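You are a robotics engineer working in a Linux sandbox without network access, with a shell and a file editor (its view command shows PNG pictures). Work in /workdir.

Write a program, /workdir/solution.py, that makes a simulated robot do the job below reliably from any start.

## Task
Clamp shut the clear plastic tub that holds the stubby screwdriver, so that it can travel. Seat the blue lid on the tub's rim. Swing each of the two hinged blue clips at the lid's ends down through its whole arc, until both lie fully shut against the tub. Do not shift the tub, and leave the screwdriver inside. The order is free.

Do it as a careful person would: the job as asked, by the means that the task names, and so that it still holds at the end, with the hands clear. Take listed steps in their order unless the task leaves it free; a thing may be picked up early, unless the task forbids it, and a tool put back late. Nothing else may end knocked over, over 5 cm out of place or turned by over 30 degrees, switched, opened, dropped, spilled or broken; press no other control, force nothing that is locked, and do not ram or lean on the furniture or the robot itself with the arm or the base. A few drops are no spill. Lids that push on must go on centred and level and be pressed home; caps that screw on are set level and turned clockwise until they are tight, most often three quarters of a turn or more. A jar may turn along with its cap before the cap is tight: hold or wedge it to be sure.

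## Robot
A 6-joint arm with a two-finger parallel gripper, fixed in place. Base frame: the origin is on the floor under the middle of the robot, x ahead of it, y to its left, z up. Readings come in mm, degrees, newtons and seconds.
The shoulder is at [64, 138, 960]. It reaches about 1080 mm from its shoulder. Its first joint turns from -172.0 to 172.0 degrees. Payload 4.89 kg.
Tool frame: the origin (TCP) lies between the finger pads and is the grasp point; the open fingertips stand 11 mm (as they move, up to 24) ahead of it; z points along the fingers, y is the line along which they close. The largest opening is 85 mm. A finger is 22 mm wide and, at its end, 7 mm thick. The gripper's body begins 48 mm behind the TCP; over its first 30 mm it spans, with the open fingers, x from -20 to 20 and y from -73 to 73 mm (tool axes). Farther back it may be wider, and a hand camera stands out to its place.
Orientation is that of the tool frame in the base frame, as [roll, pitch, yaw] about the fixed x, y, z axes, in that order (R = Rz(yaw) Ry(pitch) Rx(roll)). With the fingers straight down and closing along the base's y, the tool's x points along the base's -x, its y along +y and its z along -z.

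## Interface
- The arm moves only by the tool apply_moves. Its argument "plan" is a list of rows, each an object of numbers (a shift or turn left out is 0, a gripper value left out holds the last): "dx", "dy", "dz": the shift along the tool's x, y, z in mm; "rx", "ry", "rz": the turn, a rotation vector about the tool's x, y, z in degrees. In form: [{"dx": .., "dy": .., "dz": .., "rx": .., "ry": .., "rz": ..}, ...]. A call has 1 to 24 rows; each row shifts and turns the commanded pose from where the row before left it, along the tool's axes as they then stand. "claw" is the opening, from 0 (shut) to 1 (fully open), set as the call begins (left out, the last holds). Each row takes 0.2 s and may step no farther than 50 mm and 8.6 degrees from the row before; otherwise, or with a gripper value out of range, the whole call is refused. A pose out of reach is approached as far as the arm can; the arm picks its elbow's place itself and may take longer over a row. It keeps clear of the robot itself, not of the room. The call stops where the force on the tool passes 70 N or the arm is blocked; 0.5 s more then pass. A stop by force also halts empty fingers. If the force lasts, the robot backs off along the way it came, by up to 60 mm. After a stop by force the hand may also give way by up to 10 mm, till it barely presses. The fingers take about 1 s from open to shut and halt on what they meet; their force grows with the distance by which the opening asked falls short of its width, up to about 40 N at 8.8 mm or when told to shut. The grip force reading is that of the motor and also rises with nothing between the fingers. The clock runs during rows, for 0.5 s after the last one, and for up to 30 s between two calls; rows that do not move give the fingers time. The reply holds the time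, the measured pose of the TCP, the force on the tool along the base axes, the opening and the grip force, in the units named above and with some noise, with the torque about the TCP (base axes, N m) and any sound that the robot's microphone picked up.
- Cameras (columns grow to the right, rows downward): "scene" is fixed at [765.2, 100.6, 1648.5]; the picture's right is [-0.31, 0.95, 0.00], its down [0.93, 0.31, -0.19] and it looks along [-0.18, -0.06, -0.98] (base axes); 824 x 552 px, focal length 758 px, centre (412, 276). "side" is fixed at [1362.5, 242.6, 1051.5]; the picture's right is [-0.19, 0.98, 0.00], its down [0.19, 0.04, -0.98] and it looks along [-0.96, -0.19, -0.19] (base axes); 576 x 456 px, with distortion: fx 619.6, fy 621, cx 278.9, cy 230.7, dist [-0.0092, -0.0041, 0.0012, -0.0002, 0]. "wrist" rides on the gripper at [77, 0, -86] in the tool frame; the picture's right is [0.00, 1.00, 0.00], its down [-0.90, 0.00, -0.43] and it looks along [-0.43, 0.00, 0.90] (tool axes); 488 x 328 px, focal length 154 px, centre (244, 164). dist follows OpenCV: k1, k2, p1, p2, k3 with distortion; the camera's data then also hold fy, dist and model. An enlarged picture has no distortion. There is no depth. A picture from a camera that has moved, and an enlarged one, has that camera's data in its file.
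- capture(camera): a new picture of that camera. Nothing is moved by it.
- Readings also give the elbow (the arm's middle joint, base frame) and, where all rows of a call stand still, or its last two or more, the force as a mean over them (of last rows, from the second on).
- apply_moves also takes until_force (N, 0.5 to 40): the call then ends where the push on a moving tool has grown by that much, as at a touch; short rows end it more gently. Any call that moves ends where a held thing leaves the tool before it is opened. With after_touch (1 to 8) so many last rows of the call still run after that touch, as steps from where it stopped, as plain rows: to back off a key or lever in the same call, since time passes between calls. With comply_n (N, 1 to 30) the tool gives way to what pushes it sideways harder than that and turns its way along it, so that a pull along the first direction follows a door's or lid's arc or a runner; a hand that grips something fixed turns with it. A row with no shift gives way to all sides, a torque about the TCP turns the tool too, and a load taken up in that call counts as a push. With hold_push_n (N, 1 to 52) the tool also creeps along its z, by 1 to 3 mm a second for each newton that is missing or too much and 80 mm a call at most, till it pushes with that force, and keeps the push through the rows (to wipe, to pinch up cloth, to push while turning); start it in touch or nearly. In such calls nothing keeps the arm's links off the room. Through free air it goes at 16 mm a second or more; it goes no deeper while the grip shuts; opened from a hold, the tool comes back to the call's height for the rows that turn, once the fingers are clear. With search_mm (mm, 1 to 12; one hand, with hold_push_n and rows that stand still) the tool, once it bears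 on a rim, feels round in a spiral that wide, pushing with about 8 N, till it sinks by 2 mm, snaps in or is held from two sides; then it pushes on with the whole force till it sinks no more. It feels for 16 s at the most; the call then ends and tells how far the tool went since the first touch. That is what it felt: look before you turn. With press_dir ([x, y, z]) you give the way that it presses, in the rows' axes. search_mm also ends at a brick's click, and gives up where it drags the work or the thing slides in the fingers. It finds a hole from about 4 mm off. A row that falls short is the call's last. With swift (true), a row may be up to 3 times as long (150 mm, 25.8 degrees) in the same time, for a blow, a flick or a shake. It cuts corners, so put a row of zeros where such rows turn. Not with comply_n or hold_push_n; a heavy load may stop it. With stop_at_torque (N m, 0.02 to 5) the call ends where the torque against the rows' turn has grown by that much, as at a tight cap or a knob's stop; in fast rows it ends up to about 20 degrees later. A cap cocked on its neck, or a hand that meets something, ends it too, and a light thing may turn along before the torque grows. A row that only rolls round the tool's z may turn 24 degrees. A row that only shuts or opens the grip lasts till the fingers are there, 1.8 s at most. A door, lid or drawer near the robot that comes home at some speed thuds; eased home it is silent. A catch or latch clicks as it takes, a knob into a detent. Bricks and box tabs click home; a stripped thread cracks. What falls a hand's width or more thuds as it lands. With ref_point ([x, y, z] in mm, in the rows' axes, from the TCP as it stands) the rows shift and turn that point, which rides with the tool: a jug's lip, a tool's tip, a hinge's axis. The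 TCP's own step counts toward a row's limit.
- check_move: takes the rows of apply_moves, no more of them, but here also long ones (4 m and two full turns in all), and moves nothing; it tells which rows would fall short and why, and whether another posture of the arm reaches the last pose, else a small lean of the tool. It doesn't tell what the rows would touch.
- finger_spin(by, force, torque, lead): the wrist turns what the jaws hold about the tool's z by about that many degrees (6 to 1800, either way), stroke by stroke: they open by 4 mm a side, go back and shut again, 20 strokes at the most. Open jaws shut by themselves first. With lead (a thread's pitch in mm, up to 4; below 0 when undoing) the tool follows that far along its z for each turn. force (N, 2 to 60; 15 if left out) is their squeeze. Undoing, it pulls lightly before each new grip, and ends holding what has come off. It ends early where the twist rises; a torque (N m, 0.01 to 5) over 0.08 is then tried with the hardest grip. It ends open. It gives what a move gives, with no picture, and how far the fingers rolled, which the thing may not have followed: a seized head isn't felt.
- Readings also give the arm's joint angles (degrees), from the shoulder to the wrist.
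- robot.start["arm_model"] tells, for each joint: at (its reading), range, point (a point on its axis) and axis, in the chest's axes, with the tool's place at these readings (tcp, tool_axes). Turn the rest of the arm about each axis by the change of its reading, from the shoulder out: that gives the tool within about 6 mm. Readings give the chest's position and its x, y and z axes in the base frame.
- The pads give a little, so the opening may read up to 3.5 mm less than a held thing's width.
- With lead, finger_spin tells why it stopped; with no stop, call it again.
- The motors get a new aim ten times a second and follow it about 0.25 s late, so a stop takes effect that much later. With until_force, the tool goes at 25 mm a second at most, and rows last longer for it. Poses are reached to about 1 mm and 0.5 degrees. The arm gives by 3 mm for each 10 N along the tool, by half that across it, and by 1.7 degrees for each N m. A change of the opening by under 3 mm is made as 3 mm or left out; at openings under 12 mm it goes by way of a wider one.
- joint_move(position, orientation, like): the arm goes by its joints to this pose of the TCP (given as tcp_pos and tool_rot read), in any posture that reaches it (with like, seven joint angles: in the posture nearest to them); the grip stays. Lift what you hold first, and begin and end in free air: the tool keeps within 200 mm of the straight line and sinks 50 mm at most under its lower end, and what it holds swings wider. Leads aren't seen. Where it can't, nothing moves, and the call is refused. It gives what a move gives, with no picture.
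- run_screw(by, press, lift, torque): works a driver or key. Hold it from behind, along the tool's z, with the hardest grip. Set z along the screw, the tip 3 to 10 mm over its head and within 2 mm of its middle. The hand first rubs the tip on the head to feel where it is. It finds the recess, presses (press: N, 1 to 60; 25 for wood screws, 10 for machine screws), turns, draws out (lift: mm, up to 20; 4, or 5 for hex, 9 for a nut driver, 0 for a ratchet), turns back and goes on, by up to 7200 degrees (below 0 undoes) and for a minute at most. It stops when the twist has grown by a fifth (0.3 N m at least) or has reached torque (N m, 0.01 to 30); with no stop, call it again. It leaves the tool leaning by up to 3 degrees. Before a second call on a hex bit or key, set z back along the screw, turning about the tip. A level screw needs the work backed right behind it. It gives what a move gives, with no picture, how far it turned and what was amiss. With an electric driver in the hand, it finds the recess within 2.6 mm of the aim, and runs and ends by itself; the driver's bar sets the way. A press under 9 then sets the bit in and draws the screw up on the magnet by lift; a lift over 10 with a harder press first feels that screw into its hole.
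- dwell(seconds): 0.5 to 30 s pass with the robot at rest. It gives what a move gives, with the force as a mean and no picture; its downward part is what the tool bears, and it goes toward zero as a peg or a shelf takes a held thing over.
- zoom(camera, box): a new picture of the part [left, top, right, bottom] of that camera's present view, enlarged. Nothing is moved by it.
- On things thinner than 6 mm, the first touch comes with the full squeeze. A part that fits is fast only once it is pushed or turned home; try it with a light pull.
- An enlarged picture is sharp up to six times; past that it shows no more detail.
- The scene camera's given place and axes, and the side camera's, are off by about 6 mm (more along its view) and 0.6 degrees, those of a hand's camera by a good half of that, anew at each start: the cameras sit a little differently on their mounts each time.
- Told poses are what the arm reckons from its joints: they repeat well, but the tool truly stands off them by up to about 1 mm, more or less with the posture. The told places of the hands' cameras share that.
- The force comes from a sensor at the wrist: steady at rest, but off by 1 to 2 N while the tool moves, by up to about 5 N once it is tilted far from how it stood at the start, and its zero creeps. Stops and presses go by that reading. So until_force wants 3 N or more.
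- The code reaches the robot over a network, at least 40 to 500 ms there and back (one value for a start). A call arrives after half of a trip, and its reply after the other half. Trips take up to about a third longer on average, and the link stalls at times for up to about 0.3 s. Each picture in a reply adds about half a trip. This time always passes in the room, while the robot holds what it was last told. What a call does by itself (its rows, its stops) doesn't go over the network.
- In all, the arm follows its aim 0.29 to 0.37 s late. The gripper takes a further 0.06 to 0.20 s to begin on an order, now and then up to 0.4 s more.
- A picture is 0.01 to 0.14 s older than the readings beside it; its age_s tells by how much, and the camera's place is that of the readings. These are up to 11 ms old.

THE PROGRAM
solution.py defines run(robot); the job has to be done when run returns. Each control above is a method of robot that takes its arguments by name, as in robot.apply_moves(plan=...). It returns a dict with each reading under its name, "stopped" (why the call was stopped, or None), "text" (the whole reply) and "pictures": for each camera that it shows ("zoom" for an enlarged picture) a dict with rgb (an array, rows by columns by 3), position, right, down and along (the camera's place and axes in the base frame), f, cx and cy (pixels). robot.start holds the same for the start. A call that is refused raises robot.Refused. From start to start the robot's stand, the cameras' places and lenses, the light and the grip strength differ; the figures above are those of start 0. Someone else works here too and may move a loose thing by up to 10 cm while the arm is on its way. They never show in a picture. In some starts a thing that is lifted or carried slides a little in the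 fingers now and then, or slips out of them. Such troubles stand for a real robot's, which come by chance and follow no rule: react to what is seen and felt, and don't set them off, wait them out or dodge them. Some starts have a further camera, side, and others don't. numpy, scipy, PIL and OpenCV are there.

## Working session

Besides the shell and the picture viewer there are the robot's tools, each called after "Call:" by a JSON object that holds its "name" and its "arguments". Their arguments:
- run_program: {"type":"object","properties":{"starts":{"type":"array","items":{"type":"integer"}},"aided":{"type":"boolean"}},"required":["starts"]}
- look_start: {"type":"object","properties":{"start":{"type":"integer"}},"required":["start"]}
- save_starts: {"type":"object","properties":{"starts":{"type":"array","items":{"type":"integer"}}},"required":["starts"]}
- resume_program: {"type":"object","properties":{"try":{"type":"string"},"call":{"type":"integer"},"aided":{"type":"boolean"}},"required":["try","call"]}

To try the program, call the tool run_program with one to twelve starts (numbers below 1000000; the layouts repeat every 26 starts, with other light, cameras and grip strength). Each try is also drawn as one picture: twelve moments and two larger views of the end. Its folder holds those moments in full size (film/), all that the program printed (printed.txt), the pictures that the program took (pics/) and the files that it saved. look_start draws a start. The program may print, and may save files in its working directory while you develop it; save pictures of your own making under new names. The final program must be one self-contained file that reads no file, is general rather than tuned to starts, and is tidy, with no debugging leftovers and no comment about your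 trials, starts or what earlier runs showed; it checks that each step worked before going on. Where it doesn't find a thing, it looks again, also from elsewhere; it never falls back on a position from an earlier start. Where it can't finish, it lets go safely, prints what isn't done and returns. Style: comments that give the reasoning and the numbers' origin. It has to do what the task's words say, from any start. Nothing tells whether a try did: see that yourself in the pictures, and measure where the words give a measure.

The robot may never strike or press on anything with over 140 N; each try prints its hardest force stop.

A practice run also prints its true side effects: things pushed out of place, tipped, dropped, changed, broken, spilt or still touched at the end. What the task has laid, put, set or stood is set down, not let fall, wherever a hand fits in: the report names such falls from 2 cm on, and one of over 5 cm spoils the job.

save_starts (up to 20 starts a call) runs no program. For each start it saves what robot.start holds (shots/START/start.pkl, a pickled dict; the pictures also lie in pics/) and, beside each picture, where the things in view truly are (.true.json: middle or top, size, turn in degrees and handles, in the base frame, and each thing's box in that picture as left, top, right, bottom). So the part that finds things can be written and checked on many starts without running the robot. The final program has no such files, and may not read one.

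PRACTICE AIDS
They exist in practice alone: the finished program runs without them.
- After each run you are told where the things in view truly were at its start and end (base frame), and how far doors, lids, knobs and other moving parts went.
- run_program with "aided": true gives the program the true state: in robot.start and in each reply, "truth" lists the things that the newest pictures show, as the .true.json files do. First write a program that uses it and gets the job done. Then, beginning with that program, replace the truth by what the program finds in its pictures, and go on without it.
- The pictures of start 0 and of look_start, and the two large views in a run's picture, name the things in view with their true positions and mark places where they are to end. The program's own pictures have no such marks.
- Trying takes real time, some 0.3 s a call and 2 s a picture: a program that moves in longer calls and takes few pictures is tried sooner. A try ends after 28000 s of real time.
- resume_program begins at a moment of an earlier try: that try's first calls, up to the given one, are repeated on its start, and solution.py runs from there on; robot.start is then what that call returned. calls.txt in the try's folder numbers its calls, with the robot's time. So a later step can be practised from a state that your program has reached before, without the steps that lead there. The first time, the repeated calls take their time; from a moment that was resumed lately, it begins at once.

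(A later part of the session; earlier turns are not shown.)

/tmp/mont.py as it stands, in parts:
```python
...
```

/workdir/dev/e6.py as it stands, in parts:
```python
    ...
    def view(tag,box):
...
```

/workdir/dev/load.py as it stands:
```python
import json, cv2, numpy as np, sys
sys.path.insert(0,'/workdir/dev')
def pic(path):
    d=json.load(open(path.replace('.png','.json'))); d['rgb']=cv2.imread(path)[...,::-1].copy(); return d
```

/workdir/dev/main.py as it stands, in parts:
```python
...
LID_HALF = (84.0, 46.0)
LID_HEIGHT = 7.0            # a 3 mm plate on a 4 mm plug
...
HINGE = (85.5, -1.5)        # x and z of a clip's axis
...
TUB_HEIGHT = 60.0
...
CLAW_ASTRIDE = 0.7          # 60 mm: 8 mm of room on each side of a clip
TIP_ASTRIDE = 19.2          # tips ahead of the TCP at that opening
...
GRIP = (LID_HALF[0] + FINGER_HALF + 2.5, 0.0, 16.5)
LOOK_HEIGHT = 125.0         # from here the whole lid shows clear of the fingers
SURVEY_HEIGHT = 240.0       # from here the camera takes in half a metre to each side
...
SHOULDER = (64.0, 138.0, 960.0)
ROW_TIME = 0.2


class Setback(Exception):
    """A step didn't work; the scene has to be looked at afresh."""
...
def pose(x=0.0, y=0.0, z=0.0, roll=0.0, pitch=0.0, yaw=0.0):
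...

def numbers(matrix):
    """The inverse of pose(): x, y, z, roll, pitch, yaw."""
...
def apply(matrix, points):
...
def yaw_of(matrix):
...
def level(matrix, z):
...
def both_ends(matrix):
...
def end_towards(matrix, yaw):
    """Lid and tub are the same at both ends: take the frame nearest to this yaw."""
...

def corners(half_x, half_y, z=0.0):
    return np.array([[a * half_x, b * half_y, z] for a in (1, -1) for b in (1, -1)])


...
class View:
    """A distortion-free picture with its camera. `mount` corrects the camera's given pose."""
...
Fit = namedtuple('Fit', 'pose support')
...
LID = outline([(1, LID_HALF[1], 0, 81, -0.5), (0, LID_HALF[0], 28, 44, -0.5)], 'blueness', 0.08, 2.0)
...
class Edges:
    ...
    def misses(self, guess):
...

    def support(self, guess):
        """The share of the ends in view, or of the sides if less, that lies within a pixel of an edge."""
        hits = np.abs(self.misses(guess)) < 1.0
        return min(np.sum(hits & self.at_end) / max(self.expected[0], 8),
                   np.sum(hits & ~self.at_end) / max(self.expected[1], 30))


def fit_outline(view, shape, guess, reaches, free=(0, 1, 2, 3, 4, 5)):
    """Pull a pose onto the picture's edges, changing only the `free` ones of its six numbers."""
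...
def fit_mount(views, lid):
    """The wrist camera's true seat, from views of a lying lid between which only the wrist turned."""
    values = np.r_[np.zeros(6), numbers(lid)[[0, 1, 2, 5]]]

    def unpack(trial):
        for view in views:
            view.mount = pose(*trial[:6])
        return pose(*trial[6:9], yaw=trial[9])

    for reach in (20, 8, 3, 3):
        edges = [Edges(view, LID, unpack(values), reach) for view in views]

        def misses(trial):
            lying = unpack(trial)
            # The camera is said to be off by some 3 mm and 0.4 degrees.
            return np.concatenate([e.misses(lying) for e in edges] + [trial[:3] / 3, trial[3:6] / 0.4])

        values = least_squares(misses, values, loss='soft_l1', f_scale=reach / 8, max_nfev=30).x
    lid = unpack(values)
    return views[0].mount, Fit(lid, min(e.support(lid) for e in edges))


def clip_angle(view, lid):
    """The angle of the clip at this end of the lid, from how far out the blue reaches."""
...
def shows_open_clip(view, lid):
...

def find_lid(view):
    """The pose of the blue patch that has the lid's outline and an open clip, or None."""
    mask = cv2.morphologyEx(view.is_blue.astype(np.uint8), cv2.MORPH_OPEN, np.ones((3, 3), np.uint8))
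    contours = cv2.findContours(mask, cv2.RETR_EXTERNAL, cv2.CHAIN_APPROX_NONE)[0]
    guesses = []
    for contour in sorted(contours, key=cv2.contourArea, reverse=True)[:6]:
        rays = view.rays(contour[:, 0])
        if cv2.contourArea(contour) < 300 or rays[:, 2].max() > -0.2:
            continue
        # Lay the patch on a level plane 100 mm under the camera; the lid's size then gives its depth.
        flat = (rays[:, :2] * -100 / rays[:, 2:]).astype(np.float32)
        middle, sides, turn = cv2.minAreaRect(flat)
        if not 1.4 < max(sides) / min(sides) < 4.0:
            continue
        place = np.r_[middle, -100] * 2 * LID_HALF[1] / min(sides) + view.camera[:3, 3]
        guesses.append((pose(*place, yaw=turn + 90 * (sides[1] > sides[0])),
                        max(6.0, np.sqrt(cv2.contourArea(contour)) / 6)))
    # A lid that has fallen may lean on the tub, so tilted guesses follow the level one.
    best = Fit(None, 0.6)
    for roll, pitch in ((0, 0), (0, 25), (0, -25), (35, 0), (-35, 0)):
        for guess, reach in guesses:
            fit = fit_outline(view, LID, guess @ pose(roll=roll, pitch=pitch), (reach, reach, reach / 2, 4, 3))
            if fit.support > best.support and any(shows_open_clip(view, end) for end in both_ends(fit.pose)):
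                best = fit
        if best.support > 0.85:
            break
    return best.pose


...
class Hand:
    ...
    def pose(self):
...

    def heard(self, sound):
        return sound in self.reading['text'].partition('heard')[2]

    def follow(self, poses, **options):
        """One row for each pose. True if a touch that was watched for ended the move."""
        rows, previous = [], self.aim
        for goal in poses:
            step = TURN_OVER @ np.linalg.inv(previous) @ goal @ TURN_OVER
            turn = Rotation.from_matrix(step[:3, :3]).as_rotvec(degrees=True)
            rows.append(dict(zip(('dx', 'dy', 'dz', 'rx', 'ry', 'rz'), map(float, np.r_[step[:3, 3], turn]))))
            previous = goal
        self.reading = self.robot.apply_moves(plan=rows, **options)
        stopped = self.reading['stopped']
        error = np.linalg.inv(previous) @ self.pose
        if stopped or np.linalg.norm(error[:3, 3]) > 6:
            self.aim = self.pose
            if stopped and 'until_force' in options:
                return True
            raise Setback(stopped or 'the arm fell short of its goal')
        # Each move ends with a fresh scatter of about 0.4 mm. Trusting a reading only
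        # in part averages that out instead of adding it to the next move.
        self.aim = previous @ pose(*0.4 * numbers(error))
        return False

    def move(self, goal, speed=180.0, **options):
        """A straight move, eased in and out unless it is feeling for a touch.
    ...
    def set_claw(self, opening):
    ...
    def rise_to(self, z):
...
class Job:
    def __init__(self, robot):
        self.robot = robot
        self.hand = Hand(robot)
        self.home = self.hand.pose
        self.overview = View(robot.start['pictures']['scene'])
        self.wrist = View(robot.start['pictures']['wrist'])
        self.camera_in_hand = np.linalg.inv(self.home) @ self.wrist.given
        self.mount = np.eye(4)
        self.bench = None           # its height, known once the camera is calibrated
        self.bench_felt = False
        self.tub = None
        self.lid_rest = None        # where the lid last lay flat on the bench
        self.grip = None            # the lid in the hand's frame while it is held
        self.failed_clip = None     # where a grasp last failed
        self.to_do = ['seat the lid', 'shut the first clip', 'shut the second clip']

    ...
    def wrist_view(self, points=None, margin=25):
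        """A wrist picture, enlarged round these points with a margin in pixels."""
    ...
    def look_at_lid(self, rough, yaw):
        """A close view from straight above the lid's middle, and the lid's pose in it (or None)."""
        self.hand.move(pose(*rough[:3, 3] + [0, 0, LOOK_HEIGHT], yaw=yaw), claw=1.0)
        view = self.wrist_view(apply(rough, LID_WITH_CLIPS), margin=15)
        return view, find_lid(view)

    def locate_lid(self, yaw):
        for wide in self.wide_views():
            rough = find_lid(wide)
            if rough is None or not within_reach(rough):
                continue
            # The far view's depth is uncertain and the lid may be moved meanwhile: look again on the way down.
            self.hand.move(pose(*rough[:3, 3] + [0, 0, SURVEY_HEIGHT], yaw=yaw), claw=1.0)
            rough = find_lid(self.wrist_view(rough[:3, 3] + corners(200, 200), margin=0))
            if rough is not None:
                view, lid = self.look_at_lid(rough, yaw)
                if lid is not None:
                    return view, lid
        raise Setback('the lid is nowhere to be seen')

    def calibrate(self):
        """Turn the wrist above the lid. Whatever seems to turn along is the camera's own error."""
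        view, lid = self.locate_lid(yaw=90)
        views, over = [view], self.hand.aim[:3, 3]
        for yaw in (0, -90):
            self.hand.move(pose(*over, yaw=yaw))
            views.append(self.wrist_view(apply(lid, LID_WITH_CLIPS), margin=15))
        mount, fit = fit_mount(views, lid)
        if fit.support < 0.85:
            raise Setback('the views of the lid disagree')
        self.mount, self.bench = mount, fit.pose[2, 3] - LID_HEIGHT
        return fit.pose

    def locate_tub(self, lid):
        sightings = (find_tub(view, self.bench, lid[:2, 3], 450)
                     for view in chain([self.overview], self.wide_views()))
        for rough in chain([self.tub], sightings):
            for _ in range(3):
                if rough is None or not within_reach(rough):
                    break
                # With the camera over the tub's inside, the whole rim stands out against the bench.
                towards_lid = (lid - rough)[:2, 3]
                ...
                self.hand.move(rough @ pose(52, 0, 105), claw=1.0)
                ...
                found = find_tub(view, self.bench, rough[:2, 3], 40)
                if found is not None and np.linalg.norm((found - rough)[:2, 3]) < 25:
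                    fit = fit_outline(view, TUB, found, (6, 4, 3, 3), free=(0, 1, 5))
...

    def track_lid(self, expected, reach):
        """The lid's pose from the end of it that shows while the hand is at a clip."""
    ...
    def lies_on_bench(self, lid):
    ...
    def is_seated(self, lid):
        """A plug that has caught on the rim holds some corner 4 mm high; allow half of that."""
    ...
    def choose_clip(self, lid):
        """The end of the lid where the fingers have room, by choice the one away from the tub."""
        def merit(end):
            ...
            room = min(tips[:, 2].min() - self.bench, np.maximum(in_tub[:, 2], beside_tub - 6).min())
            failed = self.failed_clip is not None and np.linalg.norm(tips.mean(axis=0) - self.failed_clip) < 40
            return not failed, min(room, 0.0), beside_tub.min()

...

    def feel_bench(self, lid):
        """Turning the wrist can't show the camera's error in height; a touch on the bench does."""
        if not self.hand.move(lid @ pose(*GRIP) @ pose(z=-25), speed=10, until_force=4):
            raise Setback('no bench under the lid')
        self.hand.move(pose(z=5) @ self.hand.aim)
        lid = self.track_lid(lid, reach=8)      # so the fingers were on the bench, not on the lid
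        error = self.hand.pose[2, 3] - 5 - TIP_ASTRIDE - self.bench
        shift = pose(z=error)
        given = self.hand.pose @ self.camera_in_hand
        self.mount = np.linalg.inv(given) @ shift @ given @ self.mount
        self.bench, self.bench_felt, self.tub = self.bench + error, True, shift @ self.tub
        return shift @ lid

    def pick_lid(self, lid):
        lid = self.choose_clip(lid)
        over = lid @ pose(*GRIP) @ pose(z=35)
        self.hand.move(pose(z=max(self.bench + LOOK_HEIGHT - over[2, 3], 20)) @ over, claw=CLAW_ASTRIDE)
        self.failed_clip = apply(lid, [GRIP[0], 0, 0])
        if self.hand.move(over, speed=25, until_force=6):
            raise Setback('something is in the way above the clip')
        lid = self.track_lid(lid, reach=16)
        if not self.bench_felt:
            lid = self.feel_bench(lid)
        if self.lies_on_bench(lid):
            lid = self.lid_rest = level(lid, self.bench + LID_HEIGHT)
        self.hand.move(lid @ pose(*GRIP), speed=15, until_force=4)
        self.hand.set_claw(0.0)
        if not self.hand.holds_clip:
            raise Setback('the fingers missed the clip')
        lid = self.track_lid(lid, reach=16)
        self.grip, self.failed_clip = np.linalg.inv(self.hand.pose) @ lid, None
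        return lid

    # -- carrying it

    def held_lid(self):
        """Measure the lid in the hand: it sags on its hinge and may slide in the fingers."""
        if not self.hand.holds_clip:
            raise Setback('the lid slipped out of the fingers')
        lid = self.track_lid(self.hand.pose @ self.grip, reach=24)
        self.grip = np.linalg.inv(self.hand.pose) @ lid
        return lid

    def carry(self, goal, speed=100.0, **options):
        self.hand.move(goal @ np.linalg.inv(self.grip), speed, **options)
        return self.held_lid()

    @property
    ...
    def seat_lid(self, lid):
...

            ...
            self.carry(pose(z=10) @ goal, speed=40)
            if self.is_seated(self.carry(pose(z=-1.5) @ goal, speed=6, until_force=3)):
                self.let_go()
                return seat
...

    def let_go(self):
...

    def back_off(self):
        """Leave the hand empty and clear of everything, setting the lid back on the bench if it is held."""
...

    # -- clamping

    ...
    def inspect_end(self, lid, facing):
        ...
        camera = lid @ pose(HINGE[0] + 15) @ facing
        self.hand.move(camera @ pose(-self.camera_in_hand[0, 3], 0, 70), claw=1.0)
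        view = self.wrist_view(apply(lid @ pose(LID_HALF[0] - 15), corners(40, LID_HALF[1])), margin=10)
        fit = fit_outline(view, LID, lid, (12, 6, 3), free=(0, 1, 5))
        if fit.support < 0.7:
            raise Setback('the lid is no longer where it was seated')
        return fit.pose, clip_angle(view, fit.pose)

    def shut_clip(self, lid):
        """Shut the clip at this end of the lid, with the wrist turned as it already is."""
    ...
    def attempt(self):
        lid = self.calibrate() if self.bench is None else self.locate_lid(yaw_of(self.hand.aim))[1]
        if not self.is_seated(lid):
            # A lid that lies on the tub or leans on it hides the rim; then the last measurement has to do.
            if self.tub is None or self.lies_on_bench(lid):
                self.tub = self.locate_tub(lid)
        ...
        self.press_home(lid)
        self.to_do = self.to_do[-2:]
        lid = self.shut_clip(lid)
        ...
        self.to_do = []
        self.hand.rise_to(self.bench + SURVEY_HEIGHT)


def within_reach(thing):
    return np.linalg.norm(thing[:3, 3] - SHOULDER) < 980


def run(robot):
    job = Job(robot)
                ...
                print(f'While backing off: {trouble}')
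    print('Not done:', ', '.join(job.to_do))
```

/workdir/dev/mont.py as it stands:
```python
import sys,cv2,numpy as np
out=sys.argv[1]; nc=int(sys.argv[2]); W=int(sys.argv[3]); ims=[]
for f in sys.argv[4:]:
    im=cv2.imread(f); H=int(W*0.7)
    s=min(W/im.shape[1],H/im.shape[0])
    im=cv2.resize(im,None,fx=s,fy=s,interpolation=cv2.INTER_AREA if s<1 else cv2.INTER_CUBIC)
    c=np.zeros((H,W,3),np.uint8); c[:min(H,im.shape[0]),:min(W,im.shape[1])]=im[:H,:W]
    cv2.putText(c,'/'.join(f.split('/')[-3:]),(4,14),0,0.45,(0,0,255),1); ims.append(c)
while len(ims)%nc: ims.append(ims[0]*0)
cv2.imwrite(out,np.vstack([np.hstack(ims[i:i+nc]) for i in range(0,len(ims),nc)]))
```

```bash
cd /workdir; cp dev/main.py dev/main_v1.py; python3 - <<'EOF'
import re
s=open('dev/main.py').read()
def rep(a,b,n=1):
    global s
    assert s.count(a)==n,(s.count(a),a)
    s=s.replace(a,b)

rep('''ROW_TIME = 0.2

''','''ROW_TIME = 0.2
STEPS = ('seat the lid', 'shut the first clip', 'shut the second clip')

''')
rep('''def corners(half_x''','''def gap(one, other):
    """The distance between two poses as seen from above."""
    return np.linalg.norm((one - other)[:2, 3])


def within_reach(thing):
    """100 mm short of the arm's full stretch, since the hand has to point down."""
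    return np.linalg.norm(thing[:3, 3] - SHOULDER) < 980


def corners(half_x''')
rep('''def within_reach(thing):
    return np.linalg.norm(thing[:3, 3] - SHOULDER) < 980


def run''','''def run''')
rep('''    def support(self, guess):
        """The share of the ends in view, or of the sides if less, that lies within a pixel of an edge."""
        hits = np.abs(self.misses(guess)) < 1.0''','''    def support(self, guess, pixels=1.0):
        """The share of the ends in view, or of the sides if less, that lies this near to an edge."""
        hits = np.abs(self.misses(guess)) < pixels''')
rep('''    return views[0].mount, Fit(lid, min(e.support(lid) for e in edges))''',
'''    # The tool may stand up to 1 mm off its told pose, differently in each view: about 2 pixels.
    return views[0].mount, Fit(lid, min(e.support(lid, pixels=2.0) for e in edges))''')
rep('''def find_lid(view):
    """The pose of the blue patch that has the lid's outline and an open clip, or None."""''',
'''def find_lid(view, tub):
    """The pose of the blue patch that has the lid's outline, or None.

    An open clip tells the lid from other blue rectangles, unless it is on the tub.
    """
    def is_lid(lid):
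        on_tub = tub is not None and np.linalg.norm((lid - tub)[:3, 3]) < 30
        return within_reach(lid) and (on_tub or any(shows_open_clip(view, end) for end in both_ends(lid)))
''')
rep('''            if fit.support > best.support and any(shows_open_clip(view, end) for end in both_ends(fit.pose)):''',
'''            if fit.support > best.support and is_lid(fit.pose):''')
rep('''    def heard(self, sound):
        return sound in self.reading['text'].partition('heard')[2]

''','')
rep('''            if stopped and 'until_force' in options:
                return True''','''            if stopped and 'until_force' in options and 'force' in stopped:
                return True''')
rep('''        self.lid_rest = None        # where the lid last lay flat on the bench''','''        self.lid_rest = None        # where the lid first lay''')
rep('''        self.to_do = ['seat the lid', 'shut the first clip', 'shut the second clip']''','''        self.steps_done = 0''')
rep('return view, find_lid(view)','return view, find_lid(view, self.tub)')
rep('''            rough = find_lid(wide)
            if rough is None or not within_reach(rough):
                continue''','''            rough = find_lid(wide, self.tub)
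            if rough is None:
                continue''')
rep('''corners(200, 200), margin=0))''','''corners(200, 200), margin=0), self.tub)''')
rep('''        self.mount, self.bench = mount, fit.pose[2, 3] - LID_HEIGHT
''','''        self.mount, self.bench, self.lid_rest = mount, fit.pose[2, 3] - LID_HEIGHT, fit.pose
''')
rep('''np.linalg.norm((found - rough)[:2, 3]) < 25''','''gap(found, rough) < 25''')
rep('''            failed = self.failed_clip is not None and np.linalg.norm(tips.mean(axis=0) - self.failed_clip) < 40''',
'''            failed = self.failed_grasp is not None and gap(end @ pose(*GRIP), self.failed_grasp) < 20''')
rep('''        self.failed_clip = None     # where a grasp last failed''','''        self.failed_grasp = None    # the hand's goal where a grasp last failed''')
a=s.index('    def feel_bench(self, lid):'); b=s.index('    # -- carrying it')
s=s[:a]+'''    def feel_bench(self, lid):
        """Turning the wrist can't show the camera's error in height; a touch on the bench does."""
        if not self.hand.move(lid @ pose(*GRIP) @ pose(z=-25), speed=10, until_force=4):
            raise Setback('there is no bench under the lid')
        bench = self.hand.pose[2, 3] - TIP_ASTRIDE
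        self.hand.move(pose(z=5) @ self.hand.aim)
        lid = self.track_lid(lid, reach=8)      # still in place, so the fingers weren't on the lid
        shift = pose(z=bench + LID_HEIGHT - lid[2, 3])
        given = self.hand.pose @ self.camera_in_hand
        self.mount = np.linalg.inv(given) @ shift @ given @ self.mount
        self.bench, self.bench_felt, self.tub = bench, True, level(self.tub, bench + TUB_HEIGHT)
        return shift @ lid

    def pick_lid(self, lid):
        def grasp_failed(why):
            self.failed_grasp = lid @ pose(*GRIP)
            return Setback(why)

        lid = self.choose_clip(lid)
        over = lid @ pose(*GRIP) @ pose(z=35)
        self.hand.move(pose(z=max(self.bench + LOOK_HEIGHT - over[2, 3], 20)) @ over, claw=CLAW_ASTRIDE)
        if self.hand.move(over, speed=25, until_force=6):
            raise grasp_failed('something is in the way above the clip')
        lid = self.track_lid(lid, reach=16)
        if not self.bench_felt:
            lid = self.feel_bench(lid)
        if self.lies_on_bench(lid):
            lid = level(lid, self.bench + LID_HEIGHT)
        self.hand.move(lid @ pose(*GRIP), speed=15, until_force=4)
        # Fingers that have landed on the lid or on its clip stand 7 mm high or more.
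        if (np.linalg.inv(lid) @ self.hand.pose)[2, 3] > GRIP[2] + 4:
            raise grasp_failed('the fingers do not get down beside the clip')
        self.hand.set_claw(0.0)
        if not self.hand.holds_clip:
            raise grasp_failed('the fingers missed the clip')
        lid = self.track_lid(lid, reach=16)
        self.grip, self.failed_grasp = np.linalg.inv(self.hand.pose) @ lid, None
        return lid

'''+s[b:]
rep('''    def carry(self, goal, speed=100.0, **options):
        self.hand.move(goal @ np.linalg.inv(self.grip), speed, **options)
        return self.held_lid()
''','''    def move_lid(self, goal, speed, **options):
        return self.hand.move(goal @ np.linalg.inv(self.grip), speed, **options)

    def carry(self, goal, speed=100.0):
        self.move_lid(goal, speed)
        return self.held_lid()
''')
rep('''            if self.is_seated(self.carry(pose(z=-1.5) @ goal, speed=6, until_force=3)):
                self.let_go()''','''            if not self.move_lid(pose(z=-5) @ goal, speed=6, until_force=3):
                raise Setback('the tub is no longer under the lid')
            if self.is_seated(self.held_lid()):
                self.let_go()''')
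a=s.index('    def back_off(self):'); b=s.index('    # -- clamping')
s=s[:a]+'''    def put_back(self):
        """Set the held lid down on the bench, by choice where even a moved tub can't be."""
        lid = self.hand.pose @ self.grip
        rest = level(end_towards(self.lid_rest, yaw_of(lid)), self.bench + LID_HEIGHT)
        # Lid and tub reach 115 and 95 mm from their middles, and things get moved by up to 100 mm.
        away = (rest - self.tub)[:2, 3] * max(310 / gap(rest, self.tub) - 1, 0)
        for place in (pose(*away) @ rest, rest):
            lid = self.hand.pose @ self.grip
            self.move_lid(level(lid, max(self.carry_height, lid[2, 3])), speed=70)
            self.move_lid(level(place, self.carry_height), speed=100)
            touched = self.move_lid(pose(z=-5) @ place, speed=15, until_force=4)
            if touched and (self.hand.pose @ self.grip)[2, 3] < place[2, 3] + 4:
                return

    def back_off(self):
        """Leave the hand empty and clear of everything."""
        if self.grip is not None and self.hand.holds_clip:
            self.put_back()
        if self.bench is not None:
            self.let_go()

'''+s[b:]
rep('''        view = self.wrist_view(apply(lid @ pose(LID_HALF[0] - 15), corners(40, LID_HALF[1])), margin=10)
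        fit = fit_outline(view, LID, lid, (12, 6, 3), free=(0, 1, 5))
        if fit.support < 0.7:''','''        view = self.wrist_view(apply(lid @ pose(55), corners(55, LID_HALF[1])), margin=10)
        fit = fit_outline(view, LID, lid, (12, 6, 3))
        if fit.support < 0.7 or not self.is_seated(level(fit.pose, apply(fit.pose, [HINGE[0], 0, 0])[2])):''')
rep('''        return fit.pose, clip_angle(view, fit.pose)''','''        return level(fit.pose, lid[2, 3]), clip_angle(view, fit.pose)''')
rep('''        if not self.is_seated(lid):
            # A lid that lies''','''        if not self.is_seated(lid):
            self.steps_done = 0
            # A lid that lies''')
a=s.index('        self.to_do = self.to_do[-2:]'); b=s.index('        self.hand.rise_to(self.bench + SURVEY_HEIGHT)\n\n\ndef run')
s=s[:a]+'''        self.steps_done = max(self.steps_done, 1)
        lid = self.shut_clip(lid)
        self.steps_done = 2
        self.shut_clip(lid @ pose(yaw=180))
        self.steps_done = 3
'''+s[b:]
rep('''', '.join(job.to_do))''','''', '.join(STEPS[job.steps_done:]) or 'take the hand clear')''')
open('dev/main.py','w').write(s)
EOF
cat > dev/drop.py <<'EOF'


# ---- development only: let the lid go part way through the first carry, to practise recovery
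def _drop():
    carry = Job.carry
    state = {'n': 0}
    def forced(self, goal, speed=100.0):
        state['n'] += 1
        if state['n'] == 2:
            rng = np.random.default_rng(int(abs(self.robot.start['tcp_pos'][0] * 10 + self.robot.start['tcp_pos'][1] * 1000)))
            f = rng.uniform(*DROP_RANGE)
            a, b = numbers(self.hand.pose @ self.grip), numbers(goal)
            print(f'FORCED DROP at {f:.2f}')
            self.move_lid(pose(*a + f * (b - a)), speed)
            self.hand.set_claw(0.6)
            self.hand.set_claw(0.6)
            self.robot.zoom(camera='scene', box=[0, 0, *map(int, self.overview.size)])
            raise Setback('forced drop')
        return carry(self, goal, speed)
    Job.carry = forced
DROP_RANGE = (0.25, 1.0)
_drop()
EOF
python3 -m pyflakes dev/main.py 2>/dev/null; cat dev/main.py dev/dbg.py > solution.py; python3 -c "import ast;ast.parse(open('solution.py').read())"
```

```text
(no output)
```

Call:
{"name": "run_program", "arguments": {"starts": [5,6,11,13,15,17]}}

```text
start 5: the program ran to its end; ended at 262 s after 166 calls; force stops 0; side effects: none; picture: runs/014_start5/film.png
truly, at the start (base frame, mm): spares tub middle [770.0, 300.0, 790.0], turned -90.0 degrees; right lid clip middle [740.0, -45.0, 767.0], turned to 99.9 degrees (shut 0.0, open 100.0); left lid clip middle [740.0, 145.0, 767.0], turned to 99.9 degrees (shut 0.0, open 100.0); tub lid middle [740.0, 50.0, 763.0], turned -90.0 degrees; third propeller nut middle [928.0, -56.0, 869.0], turned -90.0 degrees
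truly, at the end (base frame, mm): spares tub middle [771.0, 300.0, 790.0], turned -90.0 degrees; right lid clip middle [770.0, 214.0, 812.0], turned to 0.0 degrees (shut 0.0, open 100.0); left lid clip middle [770.0, 394.0, 823.0], turned to 100.0 degrees (shut 0.0, open 100.0); tub lid middle [770.0, 299.0, 819.0], turned -90.0 degrees; stubby screwdriver middle [771.0, 300.0, 778.0], turned -90.0 degrees; third propeller nut middle [928.0, -56.0, 869.0], turned -90.0 degrees; third motor middle [928.0, -56.0, 834.0], turned to 0.0 degrees (shut 0.0, open 360.0); usb supply plug middle [980.0, 260.0, 783.0], turned -90.0 degrees; yellow note pad middle [1091.0, 104.0, 763.0], turned 73.0 degrees; black battery lead middle [1084.0, -31.0, 803.0]; red battery lead middle [1090.0, -30.0, 809.0]; black balance wire middle [1086.0, -13.0, 765.0]; yellow battery power plug middle [1067.0, -91.0, 825.0], turned -6.0 degrees; blue balance wire middle [1088.0, -15.0, 765.0]; yellow balance wire middle [1090.0, -16.0, 765.0]; red balance wire middle [1093.0, -17.0, 765.0]
truly, parts that move: right lid clip turns from 0 (shut) to 100 (open) degrees: 99.9 at the start, 0 to 100 on the way, 0 at the end; left lid clip turns from 0 (shut) to 100 (open) degrees: 99.9 at the start, 99.9 to 100 on the way, 100 at the end; third motor turns from 0 (shut) to 360 (open) degrees: 0 at the start, 0 to 0 on the way, 0 at the end; notebook cover turns from 0 (shut) to 180 (open) degrees: -0 at the start, -0 to -0 on the way, -0 at the end; top drawer unit drawer slides from 0 (shut) to 455 (open) mm: 0 at the start, 0 to 0 on the way, 0 at the end
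Setback: the lid is no longer where it was seated
Setback: the lid is no longer where it was seated
Setback: the lid is no longer where it was seated
Setback: the lid is no longer where it was seated
Setback: the lid is no longer where it was seated
Setback: the lid is no longer where it was seated
Setback: the lid is no longer where it was seated
Setback: the lid is no longer where it was seated
Not done: shut the first clip, shut the second clip

start 6: the program ran to its end; ended at 425 s after 201 calls; force stops 0; side effects: none; picture: runs/014_start6/film.png
truly, at the start (base frame, mm): spares tub middle [770.0, 250.0, 790.0], turned -90.0 degrees; right lid clip middle [740.0, -95.0, 767.0], turned to 99.9 degrees (shut 0.0, open 100.0); left lid clip middle [740.0, 95.0, 767.0], turned to 99.9 degrees (shut 0.0, open 100.0)
truly, at the end (base frame, mm): spares tub middle [771.0, 250.0, 790.0], turned -90.0 degrees; right lid clip middle [771.0, 164.0, 812.0], turned to 0.0 degrees (shut 0.0, open 100.0); left lid clip middle [770.0, 344.0, 823.0], turned to 100.0 degrees (shut 0.0, open 100.0); tub lid middle [770.0, 249.0, 819.0], turned -90.0 degrees; stubby screwdriver middle [771.0, 250.0, 778.0], turned -90.0 degrees; third propeller nut middle [928.0, -106.0, 869.0], turned -90.0 degrees; third motor middle [928.0, -106.0, 834.0], turned to 0.0 degrees (shut 0.0, open 360.0); usb supply plug middle [980.0, 210.0, 783.0], turned -90.0 degrees; black motor screw middle [1021.0, -83.0, 763.0], turned 145.0 degrees; yellow note pad middle [1091.0, 54.0, 763.0], turned 73.0 degrees; black battery lead middle [1084.0, -81.0, 803.0]; red battery lead middle [1090.0, -80.0, 809.0]; white battery balance plug middle [1061.0, -97.0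, 763.0], turned -38.0 degrees; black balance wire middle [1086.0, -63.0, 765.0]; yellow battery power plug middle [1067.0, -141.0, 825.0], turned -6.0 degrees; blue balance wire middle [1088.0, -65.0, 765.0]
truly, parts that move: right lid clip turns from 0 (shut) to 100 (open) degrees: 99.9 at the start, 0 to 100 on the way, 0 at the end; left lid clip turns from 0 (shut) to 100 (open) degrees: 99.9 at the start, 99.9 to 100 on the way, 100 at the end; third motor turns from 0 (shut) to 360 (open) degrees: 0 at the start, 0 to 0 on the way, 0 at the end; bench scale tare button slides from 0 (shut) to 2 (open) mm: -0 at the start, -0 to -0 on the way, -0 at the end; notebook cover turns from 0 (shut) to 180 (open) degrees: -0 at the start, -0 to -0 on the way, -0 at the end; top drawer unit drawer slides from 0 (shut) to 455 (open) mm: 0 at the start, 0 to 0 on the way, 0 at the end
Setback: the lid is no longer where it was seated
Setback: the lid is no longer where it was seated
Setback: the lid is no longer where it was seated
Setback: the lid is no longer where it was seated
Setback: the lid is no longer where it was seated
Setback: the lid is no longer where it was seated
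Setback: the lid is no longer where it was seated
Setback: the lid is no longer where it was seated
Not done: shut the first clip, shut the second clip

start 11: the program ran to its end; ended at 357 s after 201 calls; force stops 0; side effects: none; picture: runs/014_start11/film.png
truly, at the start (base frame, mm): spares tub middle [770.0, 300.0, 790.0], turned -90.0 degrees; right lid clip middle [740.0, -45.0, 767.0], turned to 99.9 degrees (shut 0.0, open 100.0); left lid clip middle [740.0, 145.0, 767.0], turned to 99.9 degrees (shut 0.0, open 100.0)
truly, at the end (base frame, mm): spares tub middle [770.0, 300.0, 790.0], turned -90.0 degrees; right lid clip middle [771.0, 214.0, 812.0], turned to 0.0 degrees (shut 0.0, open 100.0); left lid clip middle [770.0, 394.0, 823.0], turned to 100.0 degrees (shut 0.0, open 100.0); tub lid middle [771.0, 299.0, 819.0], turned -90.0 degrees; stubby screwdriver middle [770.0, 300.0, 778.0], turned -90.0 degrees; third propeller nut middle [928.0, -56.0, 869.0], turned -90.0 degrees; third motor middle [928.0, -56.0, 834.0], turned to 0.0 degrees (shut 0.0, open 360.0); usb supply plug middle [980.0, 260.0, 783.0], turned -90.0 degrees; yellow note pad middle [1091.0, 104.0, 763.0], turned 73.0 degrees; black battery lead middle [1084.0, -31.0, 803.0]; red battery lead middle [1090.0, -30.0, 809.0]; black balance wire middle [1086.0, -13.0, 765.0]; blue balance wire middle [1088.0, -15.0, 765.0]; yellow balance wire middle [1090.0, -16.0, 765.0]; red balance wire middle [1093.0, -17.0, 765.0]; cell checker middle [1025.0, 375.0, 770.0], turned -78.0 degrees
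truly, parts that move: right lid clip turns from 0 (shut) to 100 (open) degrees: 99.9 at the start, 0 to 100 on the way, 0 at the end; left lid clip turns from 0 (shut) to 100 (open) degrees: 99.9 at the start, 99.9 to 100 on the way, 100 at the end; third motor turns from 0 (shut) to 360 (open) degrees: 0 at the start, 0 to 0 on the way, 0 at the end; bench scale tare button slides from 0 (shut) to 2 (open) mm: -0 at the start, -0 to -0 on the way, -0 at the end; notebook cover turns from 0 (shut) to 180 (open) degrees: -0 at the start, -0 to -0 on the way, -0 at the end; fourth motor turns from 0 (shut) to 360 (open) degrees: 0 at the start, 0 to 0 on the way, 0 at the end; top drawer unit drawer slides from 0 (shut) to 455 (open) mm: 0 at the start, 0 to 0 on the way, 0 at the end
Setback: the lid is no longer where it was seated
Setback: the lid is no longer where it was seated
Setback: the lid is no longer where it was seated
Setback: the lid is no longer where it was seated
Setback: the lid is no longer where it was seated
Setback: the lid is no longer where it was seated
Setback: the lid is no longer where it was seated
Setback: the lid is no longer where it was seated
Not done: shut the first clip, shut the second clip

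start 13: the program ran to its end; ended at 264 s after 166 calls; force stops 0; side effects: none; picture: runs/014_start13/film.png
truly, at the start (base frame, mm): spares tub middle [770.0, 350.0, 790.0], turned -90.0 degrees; right lid clip middle [740.0, 5.0, 767.0], turned to 99.9 degrees (shut 0.0, open 100.0); left lid clip middle [740.0, 195.0, 767.0], turned to 99.9 degrees (shut 0.0, open 100.0)
truly, at the end (base frame, mm): spares tub middle [771.0, 349.0, 790.0], turned -90.0 degrees; right lid clip middle [770.0, 264.0, 812.0], turned to 0.0 degrees (shut 0.0, open 100.0); left lid clip middle [772.0, 444.0, 823.0], turned to 100.0 degrees (shut 0.0, open 100.0); tub lid middle [771.0, 349.0, 819.0], turned -90.0 degrees; stubby screwdriver middle [771.0, 349.0, 778.0], turned -90.0 degrees; third propeller nut middle [928.0, -6.0, 869.0], turned -90.0 degrees; third motor middle [928.0, -6.0, 834.0], turned to 0.0 degrees (shut 0.0, open 360.0); usb supply plug middle [980.0, 310.0, 783.0], turned -90.0 degrees; yellow note pad middle [1091.0, 154.0, 763.0], turned 73.0 degrees; black battery lead middle [1084.0, 19.0, 803.0]; red battery lead middle [1090.0, 20.0, 809.0]; white battery balance plug middle [1061.0, 3.0, 763.0], turned -38.0 degrees; black balance wire middle [1086.0, 37.0, 765.0]; yellow battery power plug middle [1067.0, -41.0, 825.0], turned -6.0 degrees; blue balance wire middle [1088.0, 35.0, 765.0]; yellow balance wire middle [1090.0, 34.0, 765.0]
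truly, parts that move: right lid clip turns from 0 (shut) to 100 (open) degrees: 99.9 at the start, 0 to 100 on the way, 0 at the end; left lid clip turns from 0 (shut) to 100 (open) degrees: 99.9 at the start, 99.9 to 100 on the way, 100 at the end; third motor turns from 0 (shut) to 360 (open) degrees: 0 at the start, 0 to 0 on the way, 0 at the end; bench scale tare button slides from 0 (shut) to 2 (open) mm: -0 at the start, -0 to -0 on the way, -0 at the end; notebook cover turns from 0 (shut) to 180 (open) degrees: -0 at the start, -0 to -0 on the way, -0 at the end; top drawer unit drawer slides from 0 (shut) to 455 (open) mm: 0 at the start, 0 to 0 on the way, 0 at the end
Setback: the lid is no longer where it was seated
Setback: the lid is no longer where it was seated
Setback: the lid is no longer where it was seated
Setback: the lid is no longer where it was seated
Setback: the lid is no longer where it was seated
Setback: the lid is no longer where it was seated
Setback: the lid is no longer where it was seated
Setback: the lid is no longer where it was seated
Not done: shut the first clip, shut the second clip

start 15: the program ran to its end; ended at 285 s after 166 calls; force stops 0; side effects: none; picture: runs/014_start15/film.png
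truly, at the start (base frame, mm): spares tub middle [770.0, 250.0, 790.0], turned -90.0 degrees; right lid clip middle [740.0, -95.0, 767.0], turned to 99.9 degrees (shut 0.0, open 100.0); left lid clip middle [740.0, 95.0, 767.0], turned to 99.9 degrees (shut 0.0, open 100.0)
truly, at the end (base frame, mm): spares tub middle [771.0, 250.0, 790.0], turned -90.0 degrees; right lid clip middle [771.0, 164.0, 812.0], turned to 0.0 degrees (shut 0.0, open 100.0); left lid clip middle [770.0, 344.0, 823.0], turned to 100.0 degrees (shut 0.0, open 100.0); tub lid middle [770.0, 249.0, 819.0], turned -90.0 degrees; stubby screwdriver middle [771.0, 250.0, 778.0], turned -90.0 degrees; third propeller nut middle [928.0, -105.0, 869.0], turned -90.0 degrees; third motor middle [928.0, -105.0, 834.0], turned to 0.0 degrees (shut 0.0, open 360.0); usb supply plug middle [980.0, 210.0, 783.0], turned -90.0 degrees; yellow note pad middle [1091.0, 54.0, 763.0], turned 73.0 degrees; black battery lead middle [1084.0, -81.0, 803.0]; red battery lead middle [1090.0, -80.0, 809.0]; white battery balance plug middle [1061.0, -96.0, 763.0], turned -38.0 degrees; black balance wire middle [1086.0, -63.0, 765.0]; yellow battery power plug middle [1067.0, -141.0, 825.0], turned -6.0 degrees; blue balance wire middle [1088.0, -64.0, 765.0]; yellow balance wire middle [1090.0, -66.0, 765.0]
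truly, parts that move: right lid clip turns from 0 (shut) to 100 (open) degrees: 99.9 at the start, 0 to 100 on the way, 0 at the end; left lid clip turns from 0 (shut) to 100 (open) degrees: 99.9 at the start, 99.9 to 100 on the way, 100 at the end; third motor turns from 0 (shut) to 360 (open) degrees: 0 at the start, 0 to 0 on the way, 0 at the end; bench scale tare button slides from 0 (shut) to 2 (open) mm: -0 at the start, -0 to -0 on the way, -0 at the end; notebook cover turns from 0 (shut) to 180 (open) degrees: -0 at the start, -0 to -0 on the way, -0 at the end; top drawer unit drawer slides from 0 (shut) to 455 (open) mm: 0 at the start, 0 to 0 on the way, 0 at the end
Setback: the lid is no longer where it was seated
Setback: the lid is no longer where it was seated
Setback: the lid is no longer where it was seated
Setback: the lid is no longer where it was seated
Setback: the lid is no longer where it was seated
Setback: the lid is no longer where it was seated
Setback: the lid is no longer where it was seated
Setback: the lid is no longer where it was seated
Not done: shut the first clip, shut the second clip

start 17: the program ran to its end; ended at 105 s after 52 calls; force stops 0; side effects: none; picture: runs/014_start17/film.png
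truly, at the start (base frame, mm): spares tub middle [770.0, 300.0, 790.0], turned -90.0 degrees; right lid clip middle [740.0, -45.0, 767.0], turned to 99.9 degrees (shut 0.0, open 100.0); left lid clip middle [740.0, 145.0, 767.0], turned to 99.9 degrees (shut 0.0, open 100.0); stubby screwdriver middle [770.0, 300.0, 778.0], turned -90.0 degrees; tub lid middle [740.0, 50.0, 763.0], turned -90.0 degrees
truly, at the end (base frame, mm): spares tub middle [770.0, 300.0, 790.0], turned -90.0 degrees; right lid clip middle [771.0, 214.0, 812.0], turned to 0.1 degrees (shut 0.0, open 100.0); left lid clip middle [771.0, 384.0, 812.0], turned to 0.2 degrees (shut 0.0, open 100.0); tub lid middle [771.0, 299.0, 819.0], turned -90.0 degrees; stubby screwdriver middle [770.0, 300.0, 778.0], turned -90.0 degrees; usb supply plug middle [980.0, 260.0, 783.0], turned -90.0 degrees; cell checker middle [1025.0, 375.0, 770.0], turned -78.0 degrees; servo tester mains plug middle [1035.0, 510.0, 785.0], turned -90.0 degrees; servo tester mains cord middle [994.0, 549.0, 770.0]; third propeller nut middle [928.0, -56.0, 869.0], turned -90.0 degrees; fireproof charging mat middle [1125.0, 395.0, 762.0], turned -90.0 degrees; third motor middle [928.0, -56.0, 834.0], turned to 0.0 degrees (shut 0.0, open 360.0)
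truly, parts that move: right lid clip turns from 0 (shut) to 100 (open) degrees: 99.9 at the start, 0.1 to 100 on the way, 0.1 at the end; left lid clip turns from 0 (shut) to 100 (open) degrees: 99.9 at the start, 0.2 to 100 on the way, 0.2 at the end; third motor turns from 0 (shut) to 360 (open) degrees: 0 at the start, 0 to 0 on the way, 0 at the end; notebook cover turns from 0 (shut) to 180 (open) degrees: -0 at the start, -0 to -0 on the way, -0 at the end; fourth motor turns from 0 (shut) to 360 (open) degrees: 0 at the start, 0 to 0 on the way, 0 at the end; top drawer unit drawer slides from 0 (shut) to 455 (open) mm: 0 at the start, 0 to 0 on the way, 0 at the end
The lid is seated and both clips are shut.
```

```bash
cd /workdir; for s in 5 6 11 13 15 17; do echo "== $s"; grep -B1 -E "clip_angle|attempt SETBACK|^is_seated" runs/014_start$s/trace.txt | grep -v '^--' | cut -c1-110 | sed -n 1,14p; done; python3 dev/mont.py /tmp/m.png 2 800 runs/014_start5/pics/055_zoom.png runs/014_start13/pics/055_zoom.png; cat runs/014_start5/pics/055_zoom.json
```

```text
== 5
fit_mount [-2.2 -0.3 -0.1 -0.1  0.1  0. ] [739.8  49.1 766.5   0.    0.   90.1] 1.00
is_seated False
fit_outline [769.4 299.3 823.   -0.   -0.1 -89.9] 1.00
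is_seated True
fit_outline [769.5 298.8 823.5   0.1   0.2  90. ] 1.00
is_seated True
fit_outline [769.8 298.8 823.   -0.7  -0.2 -89.8] 0.60
attempt SETBACK the lid is no longer where it was seated
fit_outline [769.1 298.5 823.5   0.1   0.2  90.2] 1.00
is_seated True
fit_outline [769.5 299.2 822.4  -0.5  -0.2 -89.8] 0.60
attempt SETBACK the lid is no longer where it was seated
fit_outline [769.2 298.7 823.6   0.2   0.1  90.2] 1.00
is_seated True
== 6
fit_mount [-2.1  1.4  0.5 -0.2  0.   0. ] [740.7  -0.5 765.4   0.    0.   89.7] 1.00
is_seated False
fit_outline [770.5 249.4 823.5  -0.2  -0.  -90.1] 1.00
is_seated True
fit_outline [770.4 248.8 823.3  -0.4   0.   89.9] 1.00
is_seated True
fit_outline [770.9 249.1 822.8   0.1  -0.1 -90. ] 0.60
attempt SETBACK the lid is no longer where it was seated
fit_outline [770.3 248.5 823.3  -0.3   0.1  90. ] 1.00
is_seated True
fit_outline [771.1 249.1 823.    0.5   0.  -90. ] 0.60
attempt SETBACK the lid is no longer where it was seated
fit_outline [770.5 248.5 823.4  -0.2   0.   90. ] 1.00
is_seated True
== 11
fit_mount [-1.2  3.2  0.4 -0.1  0.1  0.1] [740.6  49.2 772.3   0.    0.   90. ] 1.00
is_seated False
fit_outline [771.2 299.3 822.8   0.   -0.1 -90.1] 1.00
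is_seated True
fit_outline [771.4 298.8 823.1  -0.2   0.2  89.9] 1.00
is_seated True
fit_outline [770.6 299.2 822.5   0.4  -0.1 -89.7] 0.53
attempt SETBACK the lid is no longer where it was seated
fit_outline [771.  298.5 823.   -0.2   0.2  90.3] 1.00
is_seated True
fit_outline [770.7 298.9 822.1  -0.   -0.1 -89.7] 0.53
attempt SETBACK the lid is no longer where it was seated
fit_outline [771.1 298.4 823.1  -0.1   0.2  90.3] 1.00
is_seated True
== 13
fit_mount [-0.7 -0.2  0.1 -0.6 -0.3 -0.1] [740.6 101.5 765.7   0.    0.   90.2] 1.00
is_seated False
fit_outline [770.4 351.9 823.7   0.2  -0.1 -90.1] 0.98
is_seated True
fit_outline [770.2 351.2 823.5   0.1   0.2  89.9] 1.00
is_seated True
fit_outline [770.3 350.9 823.   -0.   -0.  -90.2] 0.67
attempt SETBACK the lid is no longer where it was seated
fit_outline [770.3 351.  823.5   0.1   0.1  89.8] 1.00
is_seated True
fit_outline [770.2 351.5 822.8   0.3  -0.1 -90.2] 0.60
attempt SETBACK the lid is no longer where it was seated
fit_outline [770.5 351.  823.7   0.    0.1  89.8] 1.00
is_seated True
== 15
fit_mount [-0.5  1.5  0.3 -0.3  0.3  0.1] [740.2   0.5 771.5   0.    0.   90.3] 1.00
is_seated False
fit_outline [769.7 251.1 823.2  -0.2  -0.1 -89.7] 1.00
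is_seated True
fit_outline [769.8 250.5 823.4   0.3   0.3  90.3] 1.00
is_seated True
fit_outline [769.1 250.8 822.5  -0.1  -0.2 -89.4] 0.53
attempt SETBACK the lid is no longer where it was seated
fit_outline [769.8 250.3 823.5  -0.1   0.2  90.6] 1.00
is_seated True
fit_outline [769.2 250.8 822.7  -0.3  -0.2 -89.4] 0.60
attempt SETBACK the lid is no longer where it was seated
fit_outline [769.7 250.3 823.2  -0.1   0.2  90.6] 1.00
is_seated True
== 17
fit_mount [-0.8 -7.7 -0.4 -0.2  0.1  0. ] [740.2  49.  753.    0.    0.   89.9] 1.00
is_seated False
fit_outline [771.  299.2 823.5   0.1  -0.  -90. ] 0.98
is_seated True
fit_outline [770.9 298.7 823.7  -0.1   0.2  90. ] 1.00
is_seated True
fit_outline [771.  298.8 823.2  -0.1  -0.1 -90.1] 0.80
is_seated True
clip_angle 0.00
fit_outline [771.1 298.9 823.5  -0.3   0.1  89.9] 1.00
is_seated True
clip_angle -4.00
{"position": [769.7, 197.5, 978.8], "right": [1.0, -0.0013, 0.0019], "down": [-0.002, -0.9019, 0.4319], "along": [0.0011, -0.4319, -0.9019], "f": 415.2, "cx": 237.3, "cy": 442.2, "age_s": 0.119}
```

View /tmp/m.png

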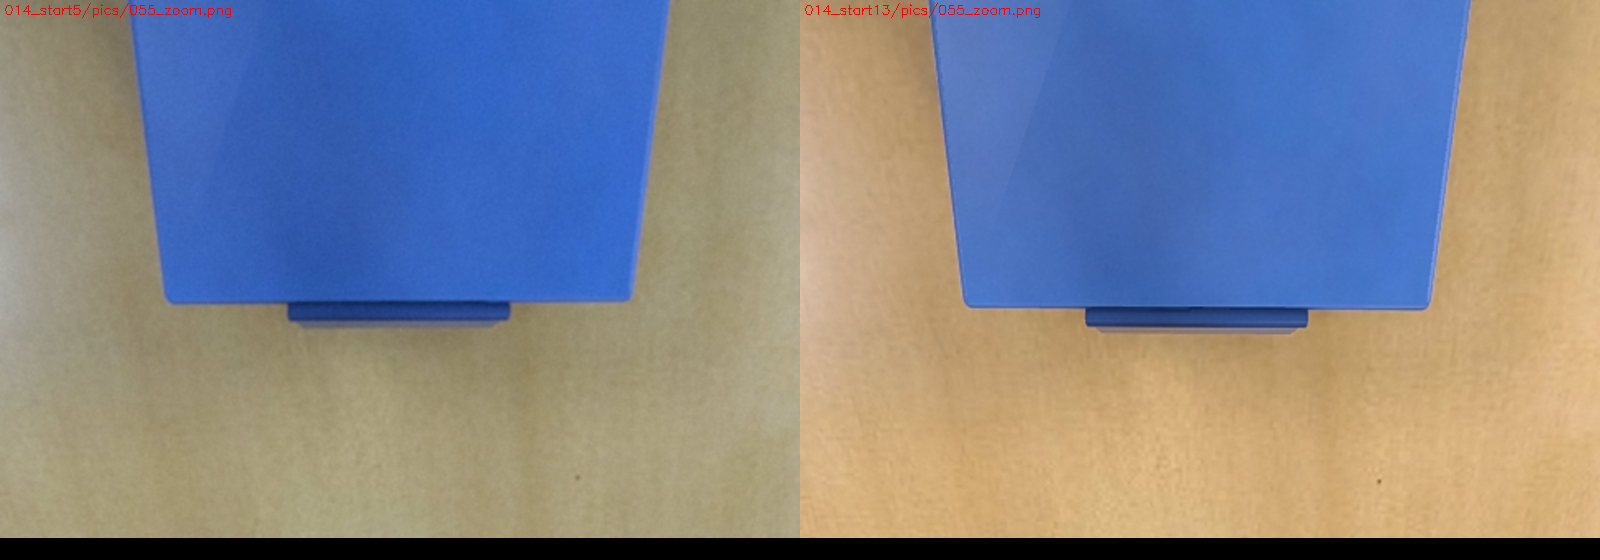

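```bash
cd /workdir; python3 - <<'EOF'
s=open('dev/main.py').read()
def rep(a,b,n=1):
    global s
    assert s.count(a)==n,(s.count(a),a)
    s=s.replace(a,b)
rep('''        return min(np.sum(hits & self.at_end) / max(self.expected[0], 8),
                   np.sum(hits & ~self.at_end) / max(self.expected[1], 30))''',
'''        # At the least, one end and 32 mm of each side should be in view.
        return min(np.sum(hits & self.at_end) / max(self.expected[0], 8),
                   np.sum(hits & ~self.at_end) / max(self.expected[1], 16))''')
rep('''        self.hand.move(camera @ pose(-self.camera_in_hand[0, 3], 0, 70), claw=1.0)''','''        self.hand.move(camera @ pose(-self.camera_in_hand[0, 3], 0, 100), claw=1.0)''')
rep('''        fit = fit_outline(view, LID, lid, (12, 6, 3))
        if fit.support < 0.7 or not self.is_seated(level(fit.pose, apply(fit.pose, [HINGE[0], 0, 0])[2])):''',
'''        fit = fit_outline(view, LID, lid, (12, 6, 3), free=(0, 1, 2, 5))
        if fit.support < 0.7 or not self.is_seated(fit.pose):''')
open('dev/main.py','w').write(s)
EOF
cat > /tmp/i.py <<'EOF'
import sys,glob,re; sys.path.insert(0,'/workdir/dev')
from load import *; from main import *
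np.set_printoptions(precision=1,suppress=True,linewidth=200)
for d in sorted(glob.glob('/workdir/runs/01[34]_start*')):
    t=open(d+'/trace.txt').read()
    m=np.array(re.findall(r'fit_mount \[(.*?)\]',t)[-1].split(),float)
    z0=float(re.findall(r'fit_mount \[.*?\] \[(.*?)\]',t)[-1].split()[2])
    z1=float(re.findall(r'feel_bench \[(.*?)\]',t)[-1].split()[2])
    seat=np.array(re.findall(r'seat_lid \[(.*?)\]',t)[-1].split(),float)
    out=[]
    for f in sorted(glob.glob(d+'/pics/*zoom.png')):
        p=pic(f); c=np.array(p['position'])
        if abs(c[2]-978.5)<3 and abs(abs(c[1]-seat[1])-101)<6 and abs(c[0]-seat[0])<5:
            v=View(p,pose(*m)); v.mount=np.linalg.inv(v.given)@pose(z=z1-z0)@v.given@v.mount
            lid=pose(*seat)@pose(yaw=0 if c[1]<seat[1] else 180)
            fit=fit_outline(v,LID,lid,(12,6,3),free=(0,1,2,5))
            out.append(f'{fit.support:.2f}/{fit.pose[2,3]-seat[2]:+.1f}/{clip_angle(v,fit.pose):.0f}')
    print(d[-11:],' '.join(out))
EOF
python3 /tmp/i.py
```

```text
013_start10 0.95/-0.2/-2 1.00/-0.3/-2 0.90/-0.2/-2 1.00/-0.2/-2 1.00/-0.1/-2 0.90/-0.1/-2 1.00/+0.1/-1
013_start11 1.00/-0.5/-4 1.00/-0.7/-4 1.00/-0.5/-4 1.00/-0.6/-3 1.00/-0.5/-3 1.00/-0.6/-4 1.00/-0.4/-4 0.89/-0.3/-4
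013_start12 0.95/-0.3/-2 1.00/-0.3/-2 1.00/-0.1/-2 1.00/-0.2/-2 0.90/-0.2/-1 0.95/-0.2/-2
/013_start3 0.95/-0.3/-1 1.00/+0.2/-3
/013_start4 1.00/-1.0/-1 1.00/-1.2/-1 1.00/-1.0/-2 1.00/-1.0/-2 1.00/-0.9/-2 1.00/-1.2/-1 0.95/-1.1/-1 1.00/-1.2/-1
/013_start5 0.95/-1.6/-3 0.95/-1.1/-2 0.90/-1.1/-3 0.90/-1.0/-2 0.90/-1.4/-3 0.95/-1.7/-3 1.00/-1.5/-3 1.00/-1.6/-3
/013_start6 0.95/-1.2/-2 0.90/-1.5/-3 0.90/-1.4/-3 0.95/-1.4/-2 1.00/-1.3/-2 0.90/-1.4/-3 0.90/-1.4/-3 0.95/-1.4/-3
/013_start7 1.00/-1.1/-1 1.00/-0.5/-3
/013_start8 1.00/-0.8/-1 1.00/-0.7/-1 0.91/-0.8/-1 0.95/-0.7/-1 1.00/-0.3/-2
/013_start9 1.00/-1.1/0 1.00/-0.4/-4
014_start11 0.94/-0.5/-3 1.00/-0.9/-3 1.00/-0.5/-4 1.00/-0.5/-4 1.00/-0.8/-4 0.89/-0.6/-4 1.00/-0.4/-3 1.00/-0.6/-4
014_start13 1.00/-0.7/-2 0.90/-0.8/-2 0.95/-0.5/-2 0.95/-0.8/-2 0.95/-0.7/-2 0.90/-0.5/-2 0.90/-0.5/-2 1.00/-0.5/-2
014_start15 0.89/-0.7/-3 1.00/-0.5/-3 1.00/-0.4/-3 0.89/-0.4/-3 0.94/-0.7/-3 1.00/-0.7/-3 1.00/-0.7/-3 0.89/-0.0/-3
014_start17 1.00/-0.2/0 1.00/-0.0/-4
/014_start5 0.90/-0.4/-2 1.00/-1.0/-3 0.95/-0.9/-3 0.90/-1.2/-3 0.90/-1.1/-2 1.00/-1.6/-3 1.00/-0.9/-3 1.00/-0.8/-3
/014_start6 0.90/-0.7/-3 0.90/-0.7/-2 1.00/-0.6/-2 0.90/-0.7/-3 1.00/-0.7/-2 1.00/-0.6/-3 0.90/-0.6/-3 1.00/-0.9/-3
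```

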